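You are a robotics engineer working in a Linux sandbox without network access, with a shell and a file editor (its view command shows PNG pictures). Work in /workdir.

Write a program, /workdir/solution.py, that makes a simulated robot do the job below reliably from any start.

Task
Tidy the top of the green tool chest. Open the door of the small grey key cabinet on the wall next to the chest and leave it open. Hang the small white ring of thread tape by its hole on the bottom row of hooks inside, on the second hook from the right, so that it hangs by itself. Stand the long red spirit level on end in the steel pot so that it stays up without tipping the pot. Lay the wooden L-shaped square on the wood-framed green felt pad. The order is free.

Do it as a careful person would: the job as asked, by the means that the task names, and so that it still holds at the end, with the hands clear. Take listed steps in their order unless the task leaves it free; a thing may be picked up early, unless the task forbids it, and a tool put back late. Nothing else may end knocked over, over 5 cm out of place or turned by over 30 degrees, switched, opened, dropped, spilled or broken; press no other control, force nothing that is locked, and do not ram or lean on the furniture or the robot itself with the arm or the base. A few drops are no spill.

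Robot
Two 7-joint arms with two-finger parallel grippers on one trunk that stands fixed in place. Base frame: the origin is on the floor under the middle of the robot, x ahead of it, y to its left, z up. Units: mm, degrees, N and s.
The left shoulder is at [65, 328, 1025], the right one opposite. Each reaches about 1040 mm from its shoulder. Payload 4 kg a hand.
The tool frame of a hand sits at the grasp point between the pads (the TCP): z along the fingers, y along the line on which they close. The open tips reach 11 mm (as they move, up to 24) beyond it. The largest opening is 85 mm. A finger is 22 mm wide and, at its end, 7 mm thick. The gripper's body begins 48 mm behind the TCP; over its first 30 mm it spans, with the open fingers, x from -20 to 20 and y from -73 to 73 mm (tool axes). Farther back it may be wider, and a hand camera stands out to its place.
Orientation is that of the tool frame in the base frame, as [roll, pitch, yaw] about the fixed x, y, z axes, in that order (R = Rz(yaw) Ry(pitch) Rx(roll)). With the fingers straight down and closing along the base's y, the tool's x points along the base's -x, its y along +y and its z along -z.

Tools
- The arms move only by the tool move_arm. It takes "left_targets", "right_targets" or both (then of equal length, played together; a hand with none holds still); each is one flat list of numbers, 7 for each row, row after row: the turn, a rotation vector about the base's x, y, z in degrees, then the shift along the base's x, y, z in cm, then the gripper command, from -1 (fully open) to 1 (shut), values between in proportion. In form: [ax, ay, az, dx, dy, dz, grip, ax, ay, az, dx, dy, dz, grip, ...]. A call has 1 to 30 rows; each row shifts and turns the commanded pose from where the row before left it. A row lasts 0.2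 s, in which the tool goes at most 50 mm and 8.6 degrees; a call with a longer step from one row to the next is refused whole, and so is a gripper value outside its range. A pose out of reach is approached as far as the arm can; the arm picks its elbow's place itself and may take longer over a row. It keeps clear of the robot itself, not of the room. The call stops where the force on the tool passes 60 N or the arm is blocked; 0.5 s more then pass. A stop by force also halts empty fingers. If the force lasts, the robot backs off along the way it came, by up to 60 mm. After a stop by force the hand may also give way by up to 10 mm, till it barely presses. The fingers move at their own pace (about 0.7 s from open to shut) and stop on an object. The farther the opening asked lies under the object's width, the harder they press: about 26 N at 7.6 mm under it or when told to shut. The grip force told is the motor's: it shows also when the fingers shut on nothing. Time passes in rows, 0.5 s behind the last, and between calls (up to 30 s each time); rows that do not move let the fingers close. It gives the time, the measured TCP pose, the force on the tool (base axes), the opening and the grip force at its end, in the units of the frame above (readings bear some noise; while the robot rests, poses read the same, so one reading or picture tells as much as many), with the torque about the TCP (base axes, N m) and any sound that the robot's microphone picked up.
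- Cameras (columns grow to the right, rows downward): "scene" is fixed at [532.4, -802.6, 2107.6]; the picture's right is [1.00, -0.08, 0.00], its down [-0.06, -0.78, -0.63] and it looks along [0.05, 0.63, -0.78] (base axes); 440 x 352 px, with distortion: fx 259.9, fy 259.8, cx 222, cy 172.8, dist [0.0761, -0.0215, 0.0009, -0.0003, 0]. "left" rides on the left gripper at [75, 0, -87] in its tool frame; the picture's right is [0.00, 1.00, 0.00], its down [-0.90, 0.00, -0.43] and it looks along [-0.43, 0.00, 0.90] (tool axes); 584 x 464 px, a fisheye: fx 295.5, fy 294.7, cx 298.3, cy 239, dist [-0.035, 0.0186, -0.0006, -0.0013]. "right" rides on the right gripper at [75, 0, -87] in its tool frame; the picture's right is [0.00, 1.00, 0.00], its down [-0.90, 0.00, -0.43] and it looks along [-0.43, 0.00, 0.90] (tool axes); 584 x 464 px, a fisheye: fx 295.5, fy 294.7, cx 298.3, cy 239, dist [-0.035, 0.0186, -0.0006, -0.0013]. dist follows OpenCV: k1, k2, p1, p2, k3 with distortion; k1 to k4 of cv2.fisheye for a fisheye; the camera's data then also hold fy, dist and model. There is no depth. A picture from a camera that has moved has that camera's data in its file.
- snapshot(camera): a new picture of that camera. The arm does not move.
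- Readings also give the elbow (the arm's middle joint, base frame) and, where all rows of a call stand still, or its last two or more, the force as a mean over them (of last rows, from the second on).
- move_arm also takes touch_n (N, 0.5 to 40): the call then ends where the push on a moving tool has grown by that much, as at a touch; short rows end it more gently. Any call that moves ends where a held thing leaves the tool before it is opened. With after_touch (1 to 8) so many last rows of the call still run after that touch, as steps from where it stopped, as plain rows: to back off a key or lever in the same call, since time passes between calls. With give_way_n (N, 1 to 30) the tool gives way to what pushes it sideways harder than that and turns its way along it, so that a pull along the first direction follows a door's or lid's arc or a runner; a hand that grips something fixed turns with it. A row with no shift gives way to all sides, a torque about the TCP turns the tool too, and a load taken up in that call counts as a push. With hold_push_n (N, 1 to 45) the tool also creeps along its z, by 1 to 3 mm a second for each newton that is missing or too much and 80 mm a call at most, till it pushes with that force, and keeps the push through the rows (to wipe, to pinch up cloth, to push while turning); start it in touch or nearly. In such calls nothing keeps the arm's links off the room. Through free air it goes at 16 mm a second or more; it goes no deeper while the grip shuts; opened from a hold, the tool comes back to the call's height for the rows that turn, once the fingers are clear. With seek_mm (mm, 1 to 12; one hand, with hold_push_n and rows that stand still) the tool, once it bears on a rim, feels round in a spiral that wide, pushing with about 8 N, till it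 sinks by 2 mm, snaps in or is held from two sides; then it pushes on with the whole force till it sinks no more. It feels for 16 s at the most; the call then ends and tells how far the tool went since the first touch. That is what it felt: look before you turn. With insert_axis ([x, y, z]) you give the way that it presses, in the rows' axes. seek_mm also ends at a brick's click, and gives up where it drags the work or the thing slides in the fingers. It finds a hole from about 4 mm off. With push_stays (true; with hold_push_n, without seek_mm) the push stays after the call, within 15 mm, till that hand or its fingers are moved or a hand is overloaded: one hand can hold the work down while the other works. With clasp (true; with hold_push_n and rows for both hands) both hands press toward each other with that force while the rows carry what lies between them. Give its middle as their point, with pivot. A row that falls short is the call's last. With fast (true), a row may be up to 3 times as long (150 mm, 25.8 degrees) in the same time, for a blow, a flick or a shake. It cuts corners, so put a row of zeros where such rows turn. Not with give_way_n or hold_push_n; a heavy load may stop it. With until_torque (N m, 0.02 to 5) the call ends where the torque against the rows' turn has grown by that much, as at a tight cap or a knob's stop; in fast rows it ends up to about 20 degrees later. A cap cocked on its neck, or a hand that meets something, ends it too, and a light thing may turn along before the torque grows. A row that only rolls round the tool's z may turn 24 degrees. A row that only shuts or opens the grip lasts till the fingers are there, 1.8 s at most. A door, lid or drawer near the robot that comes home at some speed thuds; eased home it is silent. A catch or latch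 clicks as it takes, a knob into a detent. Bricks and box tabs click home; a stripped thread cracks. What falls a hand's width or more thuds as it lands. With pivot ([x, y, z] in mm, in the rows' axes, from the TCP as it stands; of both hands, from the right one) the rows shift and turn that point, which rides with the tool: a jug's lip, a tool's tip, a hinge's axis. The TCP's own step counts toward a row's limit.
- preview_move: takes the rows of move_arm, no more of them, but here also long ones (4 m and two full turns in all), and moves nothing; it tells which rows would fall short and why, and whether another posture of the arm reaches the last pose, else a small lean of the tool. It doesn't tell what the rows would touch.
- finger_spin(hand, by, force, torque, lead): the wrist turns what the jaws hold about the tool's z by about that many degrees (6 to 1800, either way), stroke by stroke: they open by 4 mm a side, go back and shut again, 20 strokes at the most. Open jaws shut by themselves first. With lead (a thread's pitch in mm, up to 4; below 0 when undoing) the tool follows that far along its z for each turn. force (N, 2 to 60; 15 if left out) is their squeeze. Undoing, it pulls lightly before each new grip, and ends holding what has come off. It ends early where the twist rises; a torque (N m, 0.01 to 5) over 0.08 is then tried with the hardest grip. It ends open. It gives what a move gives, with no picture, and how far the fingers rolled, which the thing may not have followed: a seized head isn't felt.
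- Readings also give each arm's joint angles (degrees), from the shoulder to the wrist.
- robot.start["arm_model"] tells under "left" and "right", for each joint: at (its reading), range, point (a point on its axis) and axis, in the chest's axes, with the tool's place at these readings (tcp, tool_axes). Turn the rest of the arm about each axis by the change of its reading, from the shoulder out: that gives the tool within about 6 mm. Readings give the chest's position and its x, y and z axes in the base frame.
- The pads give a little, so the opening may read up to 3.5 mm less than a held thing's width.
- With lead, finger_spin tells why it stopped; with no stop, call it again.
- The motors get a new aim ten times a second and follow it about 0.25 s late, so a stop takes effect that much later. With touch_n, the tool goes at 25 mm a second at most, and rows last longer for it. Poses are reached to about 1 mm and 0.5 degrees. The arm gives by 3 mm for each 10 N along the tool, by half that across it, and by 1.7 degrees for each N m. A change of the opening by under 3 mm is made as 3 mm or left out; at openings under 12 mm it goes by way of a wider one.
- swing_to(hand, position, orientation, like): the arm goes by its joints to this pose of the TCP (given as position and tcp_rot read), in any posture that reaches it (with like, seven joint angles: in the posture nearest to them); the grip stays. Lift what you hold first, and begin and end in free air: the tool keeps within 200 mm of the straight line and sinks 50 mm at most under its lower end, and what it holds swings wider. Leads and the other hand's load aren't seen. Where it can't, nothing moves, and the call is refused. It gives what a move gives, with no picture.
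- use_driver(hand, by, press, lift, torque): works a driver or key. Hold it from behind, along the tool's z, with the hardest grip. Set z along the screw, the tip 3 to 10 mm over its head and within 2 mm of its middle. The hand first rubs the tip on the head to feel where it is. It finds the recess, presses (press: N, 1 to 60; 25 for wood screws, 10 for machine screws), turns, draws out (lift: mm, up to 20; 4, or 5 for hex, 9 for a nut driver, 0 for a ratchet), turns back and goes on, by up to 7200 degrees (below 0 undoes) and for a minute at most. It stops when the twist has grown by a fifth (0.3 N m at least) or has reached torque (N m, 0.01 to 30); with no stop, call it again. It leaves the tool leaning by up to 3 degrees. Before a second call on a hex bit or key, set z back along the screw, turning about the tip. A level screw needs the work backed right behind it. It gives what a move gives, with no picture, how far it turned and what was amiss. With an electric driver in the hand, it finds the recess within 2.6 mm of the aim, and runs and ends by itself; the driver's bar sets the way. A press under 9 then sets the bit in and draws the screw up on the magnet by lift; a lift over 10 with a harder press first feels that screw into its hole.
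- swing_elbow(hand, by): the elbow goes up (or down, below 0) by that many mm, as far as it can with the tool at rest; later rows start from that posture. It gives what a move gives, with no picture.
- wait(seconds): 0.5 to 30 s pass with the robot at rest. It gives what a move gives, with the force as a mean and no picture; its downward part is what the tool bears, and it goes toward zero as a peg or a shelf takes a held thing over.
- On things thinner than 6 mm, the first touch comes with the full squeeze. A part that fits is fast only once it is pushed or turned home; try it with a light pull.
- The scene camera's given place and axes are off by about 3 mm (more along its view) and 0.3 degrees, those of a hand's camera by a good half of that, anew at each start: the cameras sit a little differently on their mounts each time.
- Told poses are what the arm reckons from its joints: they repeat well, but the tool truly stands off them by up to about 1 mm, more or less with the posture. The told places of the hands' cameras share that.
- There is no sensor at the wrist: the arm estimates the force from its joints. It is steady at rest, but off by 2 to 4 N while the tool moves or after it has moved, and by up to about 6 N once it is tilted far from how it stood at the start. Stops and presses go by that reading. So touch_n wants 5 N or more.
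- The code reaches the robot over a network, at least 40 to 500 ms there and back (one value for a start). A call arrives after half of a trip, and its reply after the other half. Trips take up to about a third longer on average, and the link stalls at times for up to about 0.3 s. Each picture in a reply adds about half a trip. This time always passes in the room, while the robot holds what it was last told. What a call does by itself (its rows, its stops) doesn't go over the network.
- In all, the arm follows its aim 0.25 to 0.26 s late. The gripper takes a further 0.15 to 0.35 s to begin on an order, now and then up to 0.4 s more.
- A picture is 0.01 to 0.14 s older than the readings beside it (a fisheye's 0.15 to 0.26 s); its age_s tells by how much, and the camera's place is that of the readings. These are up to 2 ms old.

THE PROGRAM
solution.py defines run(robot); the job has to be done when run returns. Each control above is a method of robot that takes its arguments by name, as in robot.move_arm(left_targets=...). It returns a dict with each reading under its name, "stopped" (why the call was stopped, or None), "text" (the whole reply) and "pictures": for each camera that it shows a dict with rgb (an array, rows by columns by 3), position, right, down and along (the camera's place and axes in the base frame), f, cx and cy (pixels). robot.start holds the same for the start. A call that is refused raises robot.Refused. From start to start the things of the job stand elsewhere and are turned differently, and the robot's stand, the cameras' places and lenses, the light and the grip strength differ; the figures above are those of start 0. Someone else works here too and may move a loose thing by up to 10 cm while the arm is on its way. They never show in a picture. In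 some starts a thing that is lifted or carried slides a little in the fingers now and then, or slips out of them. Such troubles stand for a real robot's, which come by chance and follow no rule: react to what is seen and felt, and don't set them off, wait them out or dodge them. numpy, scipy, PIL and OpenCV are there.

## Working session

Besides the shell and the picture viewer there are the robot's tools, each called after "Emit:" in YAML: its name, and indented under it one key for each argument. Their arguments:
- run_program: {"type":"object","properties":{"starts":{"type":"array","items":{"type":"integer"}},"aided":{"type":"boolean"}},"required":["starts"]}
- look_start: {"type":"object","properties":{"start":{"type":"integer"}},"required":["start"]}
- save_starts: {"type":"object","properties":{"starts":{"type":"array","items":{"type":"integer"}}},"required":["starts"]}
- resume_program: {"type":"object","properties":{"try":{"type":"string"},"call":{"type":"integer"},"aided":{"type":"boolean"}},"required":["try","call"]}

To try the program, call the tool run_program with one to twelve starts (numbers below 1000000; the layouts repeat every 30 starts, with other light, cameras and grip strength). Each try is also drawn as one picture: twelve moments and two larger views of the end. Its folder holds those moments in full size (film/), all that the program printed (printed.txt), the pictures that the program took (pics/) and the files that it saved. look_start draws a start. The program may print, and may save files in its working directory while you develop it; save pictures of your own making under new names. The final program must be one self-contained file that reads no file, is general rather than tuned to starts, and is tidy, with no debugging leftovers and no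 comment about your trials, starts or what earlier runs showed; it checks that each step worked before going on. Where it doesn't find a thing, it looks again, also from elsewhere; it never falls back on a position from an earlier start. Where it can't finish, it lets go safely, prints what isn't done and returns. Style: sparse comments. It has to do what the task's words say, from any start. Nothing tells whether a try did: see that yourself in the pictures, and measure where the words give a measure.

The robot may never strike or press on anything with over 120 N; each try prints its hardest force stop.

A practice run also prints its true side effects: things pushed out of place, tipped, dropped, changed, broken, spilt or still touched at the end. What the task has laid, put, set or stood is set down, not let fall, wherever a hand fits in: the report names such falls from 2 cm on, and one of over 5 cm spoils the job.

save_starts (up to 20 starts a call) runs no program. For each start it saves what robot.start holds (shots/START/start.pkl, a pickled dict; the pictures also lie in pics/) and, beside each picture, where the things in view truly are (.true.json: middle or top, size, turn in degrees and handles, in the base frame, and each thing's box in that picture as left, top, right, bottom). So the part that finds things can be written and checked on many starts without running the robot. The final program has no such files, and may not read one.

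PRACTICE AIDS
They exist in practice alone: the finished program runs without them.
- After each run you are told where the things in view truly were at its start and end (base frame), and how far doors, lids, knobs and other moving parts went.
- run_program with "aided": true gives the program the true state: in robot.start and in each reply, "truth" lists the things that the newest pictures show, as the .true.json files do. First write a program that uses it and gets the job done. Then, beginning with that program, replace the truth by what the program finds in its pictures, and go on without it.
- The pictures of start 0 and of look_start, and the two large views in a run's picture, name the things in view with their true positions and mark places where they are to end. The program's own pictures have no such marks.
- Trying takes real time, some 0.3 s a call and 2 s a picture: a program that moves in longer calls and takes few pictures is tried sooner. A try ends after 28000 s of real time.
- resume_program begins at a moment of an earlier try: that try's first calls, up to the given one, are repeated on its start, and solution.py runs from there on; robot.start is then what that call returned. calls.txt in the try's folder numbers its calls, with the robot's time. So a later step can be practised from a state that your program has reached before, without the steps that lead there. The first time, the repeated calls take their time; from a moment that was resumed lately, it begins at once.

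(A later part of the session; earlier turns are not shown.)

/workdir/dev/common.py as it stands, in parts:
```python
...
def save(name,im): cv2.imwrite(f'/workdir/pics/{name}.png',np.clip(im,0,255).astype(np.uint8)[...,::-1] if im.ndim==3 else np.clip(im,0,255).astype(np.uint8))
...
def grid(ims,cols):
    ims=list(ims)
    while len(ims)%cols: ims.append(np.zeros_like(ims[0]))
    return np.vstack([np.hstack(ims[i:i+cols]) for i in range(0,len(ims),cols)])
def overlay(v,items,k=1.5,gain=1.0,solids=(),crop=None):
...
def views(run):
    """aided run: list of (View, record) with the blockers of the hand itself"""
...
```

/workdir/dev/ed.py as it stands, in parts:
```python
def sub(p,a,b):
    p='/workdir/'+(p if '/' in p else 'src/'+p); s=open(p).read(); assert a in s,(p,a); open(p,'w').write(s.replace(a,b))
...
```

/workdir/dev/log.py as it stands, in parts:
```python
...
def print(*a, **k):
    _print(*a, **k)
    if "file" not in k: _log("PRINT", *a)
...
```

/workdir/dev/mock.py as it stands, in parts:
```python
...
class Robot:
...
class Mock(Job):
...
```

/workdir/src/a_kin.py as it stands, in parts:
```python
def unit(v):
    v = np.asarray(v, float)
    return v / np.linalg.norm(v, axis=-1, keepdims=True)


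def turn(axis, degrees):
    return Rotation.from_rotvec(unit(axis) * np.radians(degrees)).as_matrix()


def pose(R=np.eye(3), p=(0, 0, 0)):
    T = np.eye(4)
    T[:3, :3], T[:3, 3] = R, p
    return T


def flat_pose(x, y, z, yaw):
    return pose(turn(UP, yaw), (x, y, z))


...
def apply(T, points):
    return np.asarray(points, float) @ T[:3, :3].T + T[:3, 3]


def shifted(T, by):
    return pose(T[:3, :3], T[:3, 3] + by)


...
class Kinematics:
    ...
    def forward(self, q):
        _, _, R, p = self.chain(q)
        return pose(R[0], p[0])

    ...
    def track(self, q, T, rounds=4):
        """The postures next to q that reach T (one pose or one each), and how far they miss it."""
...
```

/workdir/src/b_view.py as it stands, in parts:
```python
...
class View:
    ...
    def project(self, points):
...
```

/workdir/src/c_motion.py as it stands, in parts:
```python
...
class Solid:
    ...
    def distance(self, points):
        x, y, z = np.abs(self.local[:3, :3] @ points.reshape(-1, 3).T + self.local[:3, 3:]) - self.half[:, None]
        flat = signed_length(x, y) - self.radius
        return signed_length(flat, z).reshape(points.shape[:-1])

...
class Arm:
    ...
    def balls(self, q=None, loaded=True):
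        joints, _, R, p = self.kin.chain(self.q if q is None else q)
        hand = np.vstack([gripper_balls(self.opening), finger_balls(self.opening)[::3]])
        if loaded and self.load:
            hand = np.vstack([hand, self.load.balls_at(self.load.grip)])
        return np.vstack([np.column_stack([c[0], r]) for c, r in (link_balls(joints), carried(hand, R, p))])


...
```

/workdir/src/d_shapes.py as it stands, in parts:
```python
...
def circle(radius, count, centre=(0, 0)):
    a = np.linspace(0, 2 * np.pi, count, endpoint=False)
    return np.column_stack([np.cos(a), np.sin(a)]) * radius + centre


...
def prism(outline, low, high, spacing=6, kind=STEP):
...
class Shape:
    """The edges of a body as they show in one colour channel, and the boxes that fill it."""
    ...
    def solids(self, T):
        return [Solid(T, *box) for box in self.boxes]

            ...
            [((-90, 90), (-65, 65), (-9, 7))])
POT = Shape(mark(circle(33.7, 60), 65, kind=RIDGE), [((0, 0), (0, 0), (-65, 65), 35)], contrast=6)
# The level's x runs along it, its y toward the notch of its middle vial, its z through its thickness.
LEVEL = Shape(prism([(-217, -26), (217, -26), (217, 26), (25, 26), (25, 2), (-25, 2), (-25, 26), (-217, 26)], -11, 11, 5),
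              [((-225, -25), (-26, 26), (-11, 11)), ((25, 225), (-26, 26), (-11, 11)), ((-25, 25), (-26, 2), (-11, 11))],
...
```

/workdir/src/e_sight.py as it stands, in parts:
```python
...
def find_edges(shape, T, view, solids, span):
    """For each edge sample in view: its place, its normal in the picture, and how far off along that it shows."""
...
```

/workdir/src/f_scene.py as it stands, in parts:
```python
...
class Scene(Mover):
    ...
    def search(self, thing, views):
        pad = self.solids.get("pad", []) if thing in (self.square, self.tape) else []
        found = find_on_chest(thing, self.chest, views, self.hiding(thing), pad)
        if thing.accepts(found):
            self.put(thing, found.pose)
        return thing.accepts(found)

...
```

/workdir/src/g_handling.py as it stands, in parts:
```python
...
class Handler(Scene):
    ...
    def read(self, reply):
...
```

View /workdir/pics/m.png

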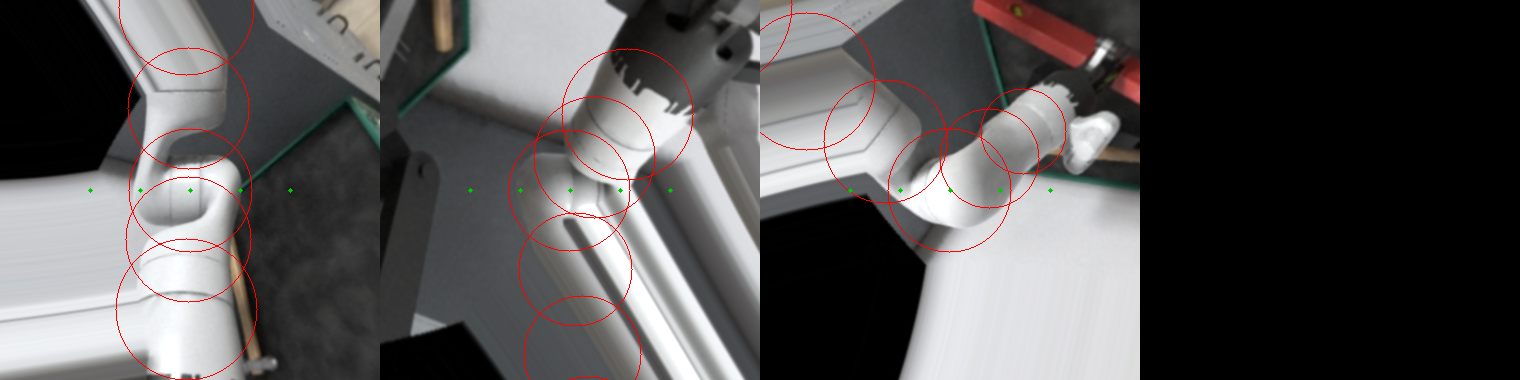

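```bash
cd /workdir; export OMP_NUM_THREADS=1 OPENBLAS_NUM_THREADS=1; cat > dev/t41.py <<'E'
__name__='x'
exec(open('/workdir/dev/mock.py').read())
import re
r=Robot(0); j=Mock(r,0); A_={'l':j.arms[0],'r':j.arms[1]}
rows=[]
for f in sorted(glob.glob('/workdir/runs/*/log.txt')):
    if '018' in f or '016' in f: continue
    Q={h:a.q.copy() for h,a in A_.items()}; ok={'l':1,'r':1}
    for line in open(f):
        m=re.search(r' sw ([lr]) \[(.*?)\] off (\d+) elbow (\d+) o \S+ (.*)',line)
        if m:
            h=m[1]; o='lr'[h=='l']; q=np.array(m[2].split(),float); a=A_[h]
            ob=A_[o].balls(Q[o]); 
            def cl(q):
                b=a.balls(q); D=cdist(b[:,:3],ob[:,:3])-b[:,3:]-ob[:,3]; return D.min()
            def tr(q):
                b=a.balls(q); return min((s.distance(b[:,:3])-b[:,3]).min() for s in j.solids['trunk'][1:])
            path=np.linspace(Q[h],q,8)
            if not m[5].strip(): rows.append((int(m[4]),int(m[3]),cl(q),min(map(cl,path)),tr(q),min(map(tr,path)),np.abs(q-Q[h]).max(),ok[h]))
            if int(m[4])>190: print(f[14:26],line[:14],Q[h],q)
            Q[h]=q; ok[h]=int(m[3])<8
        m=re.search(r' mv ([lr]) .* p \[(.*?)\]',line)
        if m:
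            a=A_[m[1]]; T=a.kin.forward(Q[m[1]]); T[:3,3]=np.array(m[2].split(),float); Q[m[1]]=a.kin.track(Q[m[1]],T,8)[0][0]
A=np.array(rows,float); np.set_printoptions(precision=0)
print('elb off | other end,path | trunk end,path | step ok')
for a in A[np.argsort(-A[:,0])][:22]: print(a)
for c,n in ((3,'other'),(4,'trunk')):
  for lo,hi in ((-100,20),(20,40),(40,70),(70,100),(100,130),(130,160),(160,900)):
    m=(A[:,c]>=lo)&(A[:,c]<hi); print(n,lo,hi,m.sum(),np.percentile(A[m,0],[50,90,100]) if m.any() else '')
E
python3 dev/t41.py
```

```text
017_start19/ [ 85.3 c29]    [-112.  -19.  -40.   37.   -4.   40.  -13.] [-128.  -65.  -50.   82.   -1.   51.  -44.]
017_start19/ [134.1 c49]    [ 34.  50.  89.  94. -13.   0. -19.] [ 26.  70. 110. 113. -33. -28. -12.]
017_start8/l [348.2 c171]   [  45.   64.  112.   52.   56.  -89. -133.] [  62.   90.  153.   90.   51.  -88. -148.]
017_start8/l [355.2 c173]   [ 77.  53.  91.  89.  61. -30. -92.] [  79.   76.  125.   87.   78.  -63. -130.]
elb off | other end,path | trunk end,path | step ok
[434.  97.  65.  61. 154. 154.  41.   1.]
[327.  62. 360. 348. 233. 223.  28.   1.]
[271.  71. 223. 223. 168.  37.  46.   1.]
[201.  37.  55.  48.  79.  79.  38.   1.]
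[156.  27. 284. 264. 136.  72.  20.   1.]
[118.  21. 294. 266. 125. 108.  28.   1.]
[101.  15. 293. 290.  61.  44.  12.   0.]
[ 88.  14. 281. 279.  52.  52.  29.   1.]
[ 86.  13. 113. 103.  42.  42.  43.   0.]
[ 71.  52. 150. 123. 117.  56.  22.   1.]
[ 64.  10. 354. 284.  57.  57.  34.   0.]
[ 60.  12. 309. 284. 104. 104.  40.   1.]
[ 52.   8. 292. 292.  44.  44.   9.   1.]
[ 45.   7. 266. 239. 108.  60.  23.   1.]
[ 43.   7. 325. 309.  56.  56.  18.   0.]
[ 42.   7. 347. 347.  77.  53.  20.   1.]
[ 41.   9. 208. 208.  52.   5.  42.   0.]
[ 40.  12. 391. 391. 121.  80.  41.   1.]
[ 39.  14. 277. 277. 170. 170.  45.   1.]
[ 34.   6. 356. 294.  53.  53.  17.   0.]
[ 30.   6. 264. 208.  72.  52.  32.   0.]
[ 29.   7. 440. 345.  42.  38.  18.   0.]
other -100 20 1 [1. 1. 1.]
other 20 40 26 [ 8. 12. 19.]
other 40 70 26 [  8.  20. 434.]
other 70 100 26 [ 3. 12. 28.]
other 100 130 98 [ 3.  9. 86.]
other 130 160 76 [ 4.  8. 23.]
other 160 900 362 [  4.  14. 327.]
trunk -100 20 0 
trunk 20 40 15 [ 6. 10. 15.]
trunk 40 70 76 [  7.  32. 101.]
trunk 70 100 68 [  5.  17. 201.]
trunk 100 130 84 [  3.  13. 118.]
trunk 130 160 114 [  4.  11. 434.]
trunk 160 900 258 [  4.  10. 327.]
```

```bash
cd /workdir; export OMP_NUM_THREADS=1 OPENBLAS_NUM_THREADS=1
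cat > dev/t42.py <<'E'
exec(open('/workdir/dev/common.py').read())
ims=[]
for run in sorted(os.listdir('runs')):
    if not os.path.exists(f'runs/{run}/views.pkl') or run[:3] in('016','018'): continue
    try: V=views(run)
    except Exception as e: continue
    n=0
    for v,r in V:
        a=r['arm']
        if a['load']=='level' and 'level' in r['true'] and n<1:
            n+=1; tr=apply(inv(a['tcp']),r['true']['level']['centre'])
            f=fit(LEVEL,a['tcp']@a['nominal'],[v],(6,0,6,0,0,0),axes=a['tcp'][:3,:3],spans=(8,5,3,2,1.5))
            g=inv(a['tcp'])@f.pose
            print(run,r['call'],'nom',a['nominal'][:3,3]-tr,'own',g[:3,3]-tr,f'{f.share:.2f}',f.count,'tilt',np.degrees(np.arcsin(a['nominal'][2,0])).round(),'lens',a['lens'])
            ims.append(overlay(v,[(LEVEL,f.pose)],k=1,gain=1.3)[:400,130:470])
save('m',grid(ims,4))
E
python3 dev/t42.py
```

```text
015_start12 169 nom [-2.1 -0.5  1.5] own [-4.  -0.5  1.7] 1.00 32 tilt 14.0 lens [-0.4 -0.7 -1.7]
015_start27 98 nom [-3.   0.2 -5.9] own [-4.4  0.2  1.7] 1.00 34 tilt 0.0 lens [ 1.8 -0.1 -1.2]
015_start4 106 nom [-2.8  0.1  1.8] own [-3.9  0.1  1.2] 1.00 34 tilt 0.0 lens [ 1.   0.4 -1.4]
017_start19 128 nom [-1.9  0.4 -4.2] own [-3.1  0.4  1.5] 1.00 34 tilt 0.0 lens [ 0.1 -0.  -2.1]
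017_start2 114 nom [-4.6  0.1 -0.6] own [-4.6  0.1  3.4] 0.45 17 tilt 14.0 lens [ 3.1 -0.1 -2.2]
017_start3 200 nom [-3.1 -0.4 -0.7] own [-3.8 -0.4 -0.4] 1.00 38 tilt 14.0 lens [ 1.9 -1.9 -2.7]
017_start8 122 nom [ 0.6 -0.2  0.7] own [-0.6 -0.2  1.5] 1.00 42 tilt 14.0 lens [0.3 1.  1. ]
```

View /workdir/pics/m.png

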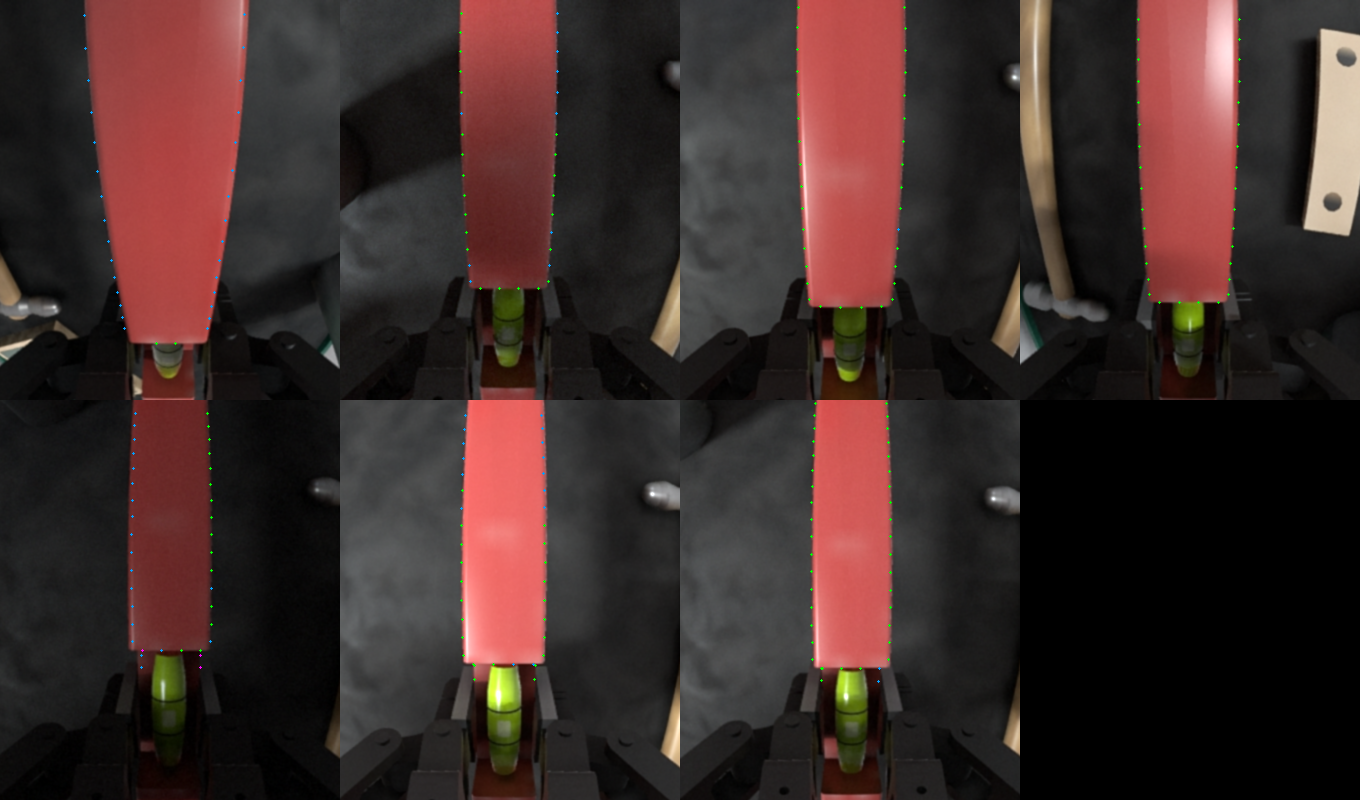

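```bash
cd /workdir; export OMP_NUM_THREADS=1 OPENBLAS_NUM_THREADS=1; cat > dev/t43.py <<'E'
exec(open('/workdir/dev/common.py').read())
# per picture: linear fit of pose + dims of the level
def lev(L=217,W=26,T=11,n1=25,n2=25,nd=2):
    return prism([(-L,-W),(L,-W),(L,W),(n1,W),(n1,nd),(-n2,nd),(-n2,W),(-L,W)],-T,T,5)
rows=[];keys=[]
for run in sorted(os.listdir('runs')):
    if not os.path.exists(f'runs/{run}/views.pkl') or run[:3] in('016','018'): continue
    try: V=views(run)
    except Exception as e: continue
    for v,r in V:
        t=r['true'].get('level')
        if not t: continue
        held=[a for a in r['arms'].values() if a['load']=='level']
        if held and r['arm']['load']=='level': continue
        if held: T=pose((held[0]['tcp']@held[0]['nominal'])[:3,:3],t['centre'])
        elif t['tilt']==0 and t['centre'][2]<990: T=flat_pose(*t['centre'],t['yaw'])@pose(turn([1,0,0],90))
        else: continue
        others=[s for k in('pot',) if k in r['true'] for s in POT.solids(pose(p=r['true'][k]['centre']))]
        f=fit(LEVEL,T,[v],(5,5,3,0,0,2) if not held else (4,4,4,4,4,4),others)
        if f.share<.8 or f.count<40: continue
        P,n,found,ok=find_edges(LEVEL,f.pose,v,others,2.5); L=apply(inv(f.pose),P); R=f.pose[:3,:3]
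        ok&=abs(found)<2.5
        def col(d): return ((v.project(P+.1*d)-v.project(P))*n).sum(1)*10
        S=np.sign(L); e=lambda m,ax: col(m[:,None]*R[:,ax])
        dims=np.column_stack([e((abs(L[:,0])>216.9)*S[:,0],0),e((abs(L[:,1])>25.9)*S[:,1],1),e((abs(L[:,2])>10.9)*S[:,2],2),e((abs(abs(L[:,0])-25)<.01)*(L[:,1]>1.9)*S[:,0],0),e((abs(L[:,1]-2)<.01)*(abs(L[:,0])<25.1)*1.,1), np.ones(len(P))*0])
        ps=np.column_stack([col(np.broadcast_to(a,P.shape)) for a in np.eye(3)]+[col(np.cross(a,P-f.pose[:3,3])*np.pi/180) for a in np.eye(3)])
        d0=f.pose[:3,3]-T[:3,3]; dist=np.linalg.norm(P-v.eye,axis=1).min()
        A=np.hstack([dims[:,:5],ps])[ok]/.5; b=found[ok]/.5
        sig=np.r_[[3]*5,2,2,2,.3,.3,1.] if not held else np.r_[[3]*5,2.5,2.5,2.5,1,1,1.]
        m=np.r_[np.zeros(5),-d0,np.zeros(3)]
        H=A.T@A+np.diag(sig**-2.); x=np.linalg.solve(H,A.T@b+m/sig**2); sd=np.sqrt(np.diag(np.linalg.inv(H)))
        rows.append((dist,bool(held),*x[:5],*sd[:5]))
A=np.array(rows)
for name,m in (('held',A[:,1]==1),('near',(A[:,1]==0)&(A[:,0]<160)),('mid',(A[:,1]==0)&(A[:,0]>=160)&(A[:,0]<300)),('far',(A[:,1]==0)&(A[:,0]>=300))):
    out=[]
    for k,nm in enumerate('L W T notch depth'.split()):
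        g=m&(A[:,7+k]<1.2); out.append(f'{nm} {np.median(A[g,2+k]):+.2f}±{A[g,2+k].std():.2f}({g.sum()})' if g.any() else nm+' -')
    print(name,*out)
E
python3 dev/t43.py; cat dev/t37.py
```

```text
held L -0.98±0.07(6) W -0.36±0.38(57) T -0.24±0.42(33) notch -0.64±0.50(12) depth -0.23±0.07(7)
near L - W -0.22±0.52(3) T -0.01±0.16(17) notch -1.60±0.53(17) depth +4.09±0.00(1)
mid L -0.97±0.29(10) W -0.43±0.66(35) T -0.09±0.45(73) notch -1.09±0.35(56) depth -1.75±1.06(15)
far L -0.51±0.53(105) W -0.32±0.43(123) T -0.27±0.26(131) notch -0.83±0.36(131) depth -2.32±0.55(6)
exec(open('/workdir/dev/common.py').read())
ims=[]
for run in sys.argv[1:]:
    seen=set()
    for v,r in views(run):
        for n,a in r['arms'].items():
            if a['load']=='level' and n!=r['cam'] and 'pot' in r['true']:
                p,l=r['true']['pot'],r['true']['level']
                if p['tilt']>2 or p['centre'][2]>1026 or abs(l['tilt']-90)>1 or np.linalg.norm(v.eye-p['centre'])>480: continue
                key=tuple((v.eye//20).astype(int))
                if key in seen: continue
                seen.add(key)
                mouth=np.add(p['centre'],65*UP); d=mouth-v.eye; F=tool_axes(UP,d)  # x depth, y lateral
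                G=tool_axes(d,UP) # z line of sight, x up
                L=pose((a['tcp']@a['nominal'])[:3,:3],l['centre']); P=pose(p=p['centre'])
                s=np.sign(L[2,0]); foot=lambda T:apply(T,(-217*s,0,0))
                fl=fit(LEVEL,L,[v],(10,10,10,2,2,2),spans=(8,5,3,2,1.5)); fp=fit(POT,P,[v],(10,10,10,0,0,0),LEVEL.solids(fl.pose),spans=(8,5,3,2,1.5))
                print(run[-3:],r['call'],f'd{np.linalg.norm(d):.0f} el{np.degrees(np.arcsin(-unit(d)[2])):.0f} lens',r['arm']['lens'],f'| pot {fp.share:.2f}/{fp.count}',(fp.pose[:3,3]-P[:3,3])@G,f'| foot {fl.share:.2f}/{fl.count}',(foot(fl.pose)-foot(L))@G)
                ims.append(overlay(v,[(POT,P),(LEVEL,L)],k=2.5,gain=1.4,crop=(mouth+20*UP,330,400)))
save('m',grid(ims[:10],5))
```

```bash
cd /workdir; export OMP_NUM_THREADS=1 OPENBLAS_NUM_THREADS=1; cat dev/ed.py; python3 - <<'E'
exec(open('dev/ed.py').read())
sub('d_shapes',"LEVEL = Shape(prism([(-217, -26), (217, -26), (217, 26), (25, 26), (25, 2), (-25, 2), (-25, 26), (-217, 26)], -11, 11, 5),",
"""LEVEL = Shape(prism([(-216.1, -25.7), (216.1, -25.7), (216.1, 25.7), (23.5, 25.7), (23.5, 1), (-23.5, 1), (-23.5, 25.7),
                     (-216.1, 25.7)], -10.9, 10.9, 5),""")
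sub('d_shapes',"circle(33.7, 60)","circle(34, 60)")
E
cat > dev/t44.py <<'E'
exec(open('/workdir/dev/common.py').read())
import copy
for run in sorted(os.listdir('runs')):
    if not os.path.exists(f'runs/{run}/views.pkl') or run[:3] in('018',): continue
    try: V=views(run)
    except Exception as e: continue
    seen=set(); own=None
    for v,r in V:
        if r['arm']['load']=='level':
            a=r['arm']; f=fit(LEVEL,a['tcp']@a['nominal'],[v],(6,0,6,0,0,0),axes=a['tcp'][:3,:3],spans=(8,5,3,2,1.5)); own=inv(a['tcp'])@f.pose
            if 'level' in r['true']: print('   own',own[:3,3]-apply(inv(a['tcp']),r['true']['level']['centre']),round(f.share,2))
        for n,a in r['arms'].items():
            if a['load']=='level' and n!=r['cam'] and 'pot' in r['true'] and 'level' in r['true'] and own is not None:
                p,l=r['true']['pot'],r['true']['level']
                if p['tilt']>2 or p['centre'][2]>1026 or abs(l['tilt']-90)>2 or np.linalg.norm(v.eye-p['centre'])>700 or np.linalg.norm(np.subtract(p['centre'],l['centre'])[:2])>30: continue
                key=tuple((v.eye//20).astype(int))
                if key in seen: continue
                seen.add(key)
                mouth=np.add(p['centre'],65*UP); d=mouth-v.eye; X=a['tcp'][:3,:3]; th=X[:,1]*np.sign(X[:,1]@d)
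                L=a['tcp']@own; s=np.sign(L[2,0]); foot=lambda T:apply(T,(-225*s,0,0))
                tfoot=foot(pose(L[:3,:3],l['centre'])); true=(tfoot-mouth)@th
                fl=fit(LEVEL,L,[v],(6,0,6,0,6,0),axes=X,spans=(8,5,3,2,1.5)); P=pose(p=p['centre']); S=LEVEL.solids(fl.pose)
                out=[]
                for cal,zf in ((0,0),(0,10),(1,0),(1,2),(1,4)):
                    u=copy.copy(v); dz=(foot(fl.pose)-foot(pose(fl.pose[:3,:3],L[:3,3])))[2]*cal
                    u.eye=v.eye-dz*UP
                    fp=fit(POT,P,[u],(10,10,zf,0,0,0),LEVEL.solids(shifted(fl.pose,-dz*UP)),spans=(12,8,5,3,2))
                    out.append((foot(fl.pose)-fp.pose[:3,3])@th-true)
                print(run[-7:],r['call'],f'd{np.linalg.norm(d):.0f} el{np.degrees(np.arcsin(-unit(d)[2])):.0f} off{np.degrees(np.arccos(unit(d[:2])@unit(th[:2]))):.0f} dz {dz:.1f} true {true:.1f} pot {fp.share:.2f}/{fp.count}',np.array(out))
E
python3 dev/t44.py
```

```text
def sub(p,a,b):
    p='/workdir/'+(p if '/' in p else 'src/'+p); s=open(p).read(); assert a in s,(p,a); open(p,'w').write(s.replace(a,b))
def between(p,a,b,new):
    p='/workdir/'+(p if '/' in p else 'src/'+p); s=open(p).read(); i=s.index(a); j=s.index(b,i) if b else len(s); open(p,'w').write(s[:i]+new+s[j:])
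   own [-4.  -0.5  1.7] 1.0
   own [-4.4  0.2  1.7] 1.0
start27 109 d302 el40 off0 dz -9.7 true -2.0 pot 0.97/35 [ 0.7  1.3 -8.8 -7.9 -4.7]
   own [-3.9  0.1  1.2] 1.0
_start4 115 d294 el40 off0 dz 5.6 true -0.4 pot 0.98/41 [-1.6  0.8  3.8  3.2  2.3]
   own [-3.1  0.4  1.5] 1.0
   own [-4.6  0.1  3.4] 0.45
_start2 125 d302 el40 off20 dz -1.7 true 2.0 pot 0.90/37 [-1.4  1.1 -2.9 -2.1 -0.5]
   own [-3.8 -0.4 -0.4] 1.0
_start3 209 d301 el40 off0 dz 7.9 true 1.4 pot 0.96/43 [-5.5  0.8  2.3  2.   1.6]
_start3 223 d297 el26 off1 dz 8.1 true 4.1 pot 0.96/44 [-10.5   0.9   4.2   2.6   1.7]
_start3 228 d371 el54 off38 dz 9.3 true 4.1 pot 0.92/36 [-3.  -0.7  1.2  1.   0.7]
   own [-5.7 -0.6  3.5] 0.59
_start3 279 d298 el41 off1 dz -1.2 true 0.7 pot 0.92/36 [-3.5  2.5 -4.7 -3.8 -1.2]
   own [-0.6 -0.2  1.5] 1.0
_start8 130 d298 el41 off19 dz 2.6 true 1.1 pot 0.98/42 [-2.   0.5  0.4  0.5  0.6]
_start8 142 d300 el40 off1 dz -1.5 true -0.6 pot 1.00/37 [-1.9  0.1 -3.4 -2.5 -1.1]Traceback (most recent call last):
  File "<stdin>", line 2, in <module>
  File "<string>", line 2, in sub
FileNotFoundError: [Errno 2] No such file or directory: '/workdir/src/d_shapes'
```

```bash
cd /workdir; export OMP_NUM_THREADS=1 OPENBLAS_NUM_THREADS=1; sed -i "s#'src/'+p)#'src/'+p.replace('.py','')+'.py')#g" dev/ed.py; python3 - <<'E'
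exec(open('dev/ed.py').read())
sub('d_shapes',"LEVEL = Shape(prism([(-217, -26), (217, -26), (217, 26), (25, 26), (25, 2), (-25, 2), (-25, 26), (-217, 26)], -11, 11, 5),",
"""LEVEL = Shape(prism([(-216.1, -25.7), (216.1, -25.7), (216.1, 25.7), (23.5, 25.7), (23.5, 1), (-23.5, 1), (-23.5, 25.7),
                     (-216.1, 25.7)], -10.9, 10.9, 5),""")
sub('d_shapes',"circle(33.7, 60)","circle(34, 60)")
E
sed -i 's/((0,0),(0,10),(1,0),(1,2),(1,4))/((0,0),(0,4),(0,10),(0,30),(1,0),(1,4))/' dev/t44.py; python3 dev/t44.py
```

```text
   own [-2.3 -0.5  0.7] 1.0
   own [-2.5  0.2  0.8] 1.0
start27 109 d302 el40 off0 dz -8.8 true -2.0 pot 1.00/37 [ 0.4 -0.1 -0.3 -0.4 -8.3 -4.1]
   own [-1.9  0.1  0.4] 1.0
_start4 115 d294 el40 off0 dz 2.7 true -0.4 pot 0.97/39 [-2.  -1.5 -1.2 -1.1  0.6 -0.3]
   own [-1.2  0.4  0.6] 1.0
   own [-3.   0.1  3.3] 0.45
_start2 125 d302 el40 off20 dz -1.1 true 2.0 pot 0.93/37 [-1.8 -1.  -0.6 -0.4 -2.8 -1.5]
   own [-2.  -0.4 -0.9] 1.0
_start3 209 d301 el40 off0 dz 5.4 true 1.4 pot 0.96/43 [-5.9 -2.6 -1.  -0.6 -0.7 -0.6]
_start3 223 d297 el26 off1 dz 5.5 true 4.1 pot 0.95/42 [-10.8  -2.8  -1.3  -1.   -0.9  -0.9]
_start3 228 d371 el54 off38 dz 6.7 true 4.1 pot 0.92/35 [-3.4 -2.7 -1.9 -1.5 -0.3 -0.7]
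   own [-3.8 -0.6  2.8] 0.59
_start3 279 d298 el41 off1 dz -0.3 true 0.7 pot 0.92/36 [-3.9 -1.2  0.7  1.3 -4.2 -1.4]
   own [ 1.3 -0.2  1. ] 1.0
_start8 130 d298 el41 off19 dz 0.0 true 1.1 pot 0.98/42 [-2.3 -1.4 -1.1 -1.  -2.2 -1.4]
_start8 142 d300 el40 off1 dz -4.2 true -0.6 pot 1.00/37 [-2.2 -1.8 -1.6 -1.6 -6.3 -3.4]
```

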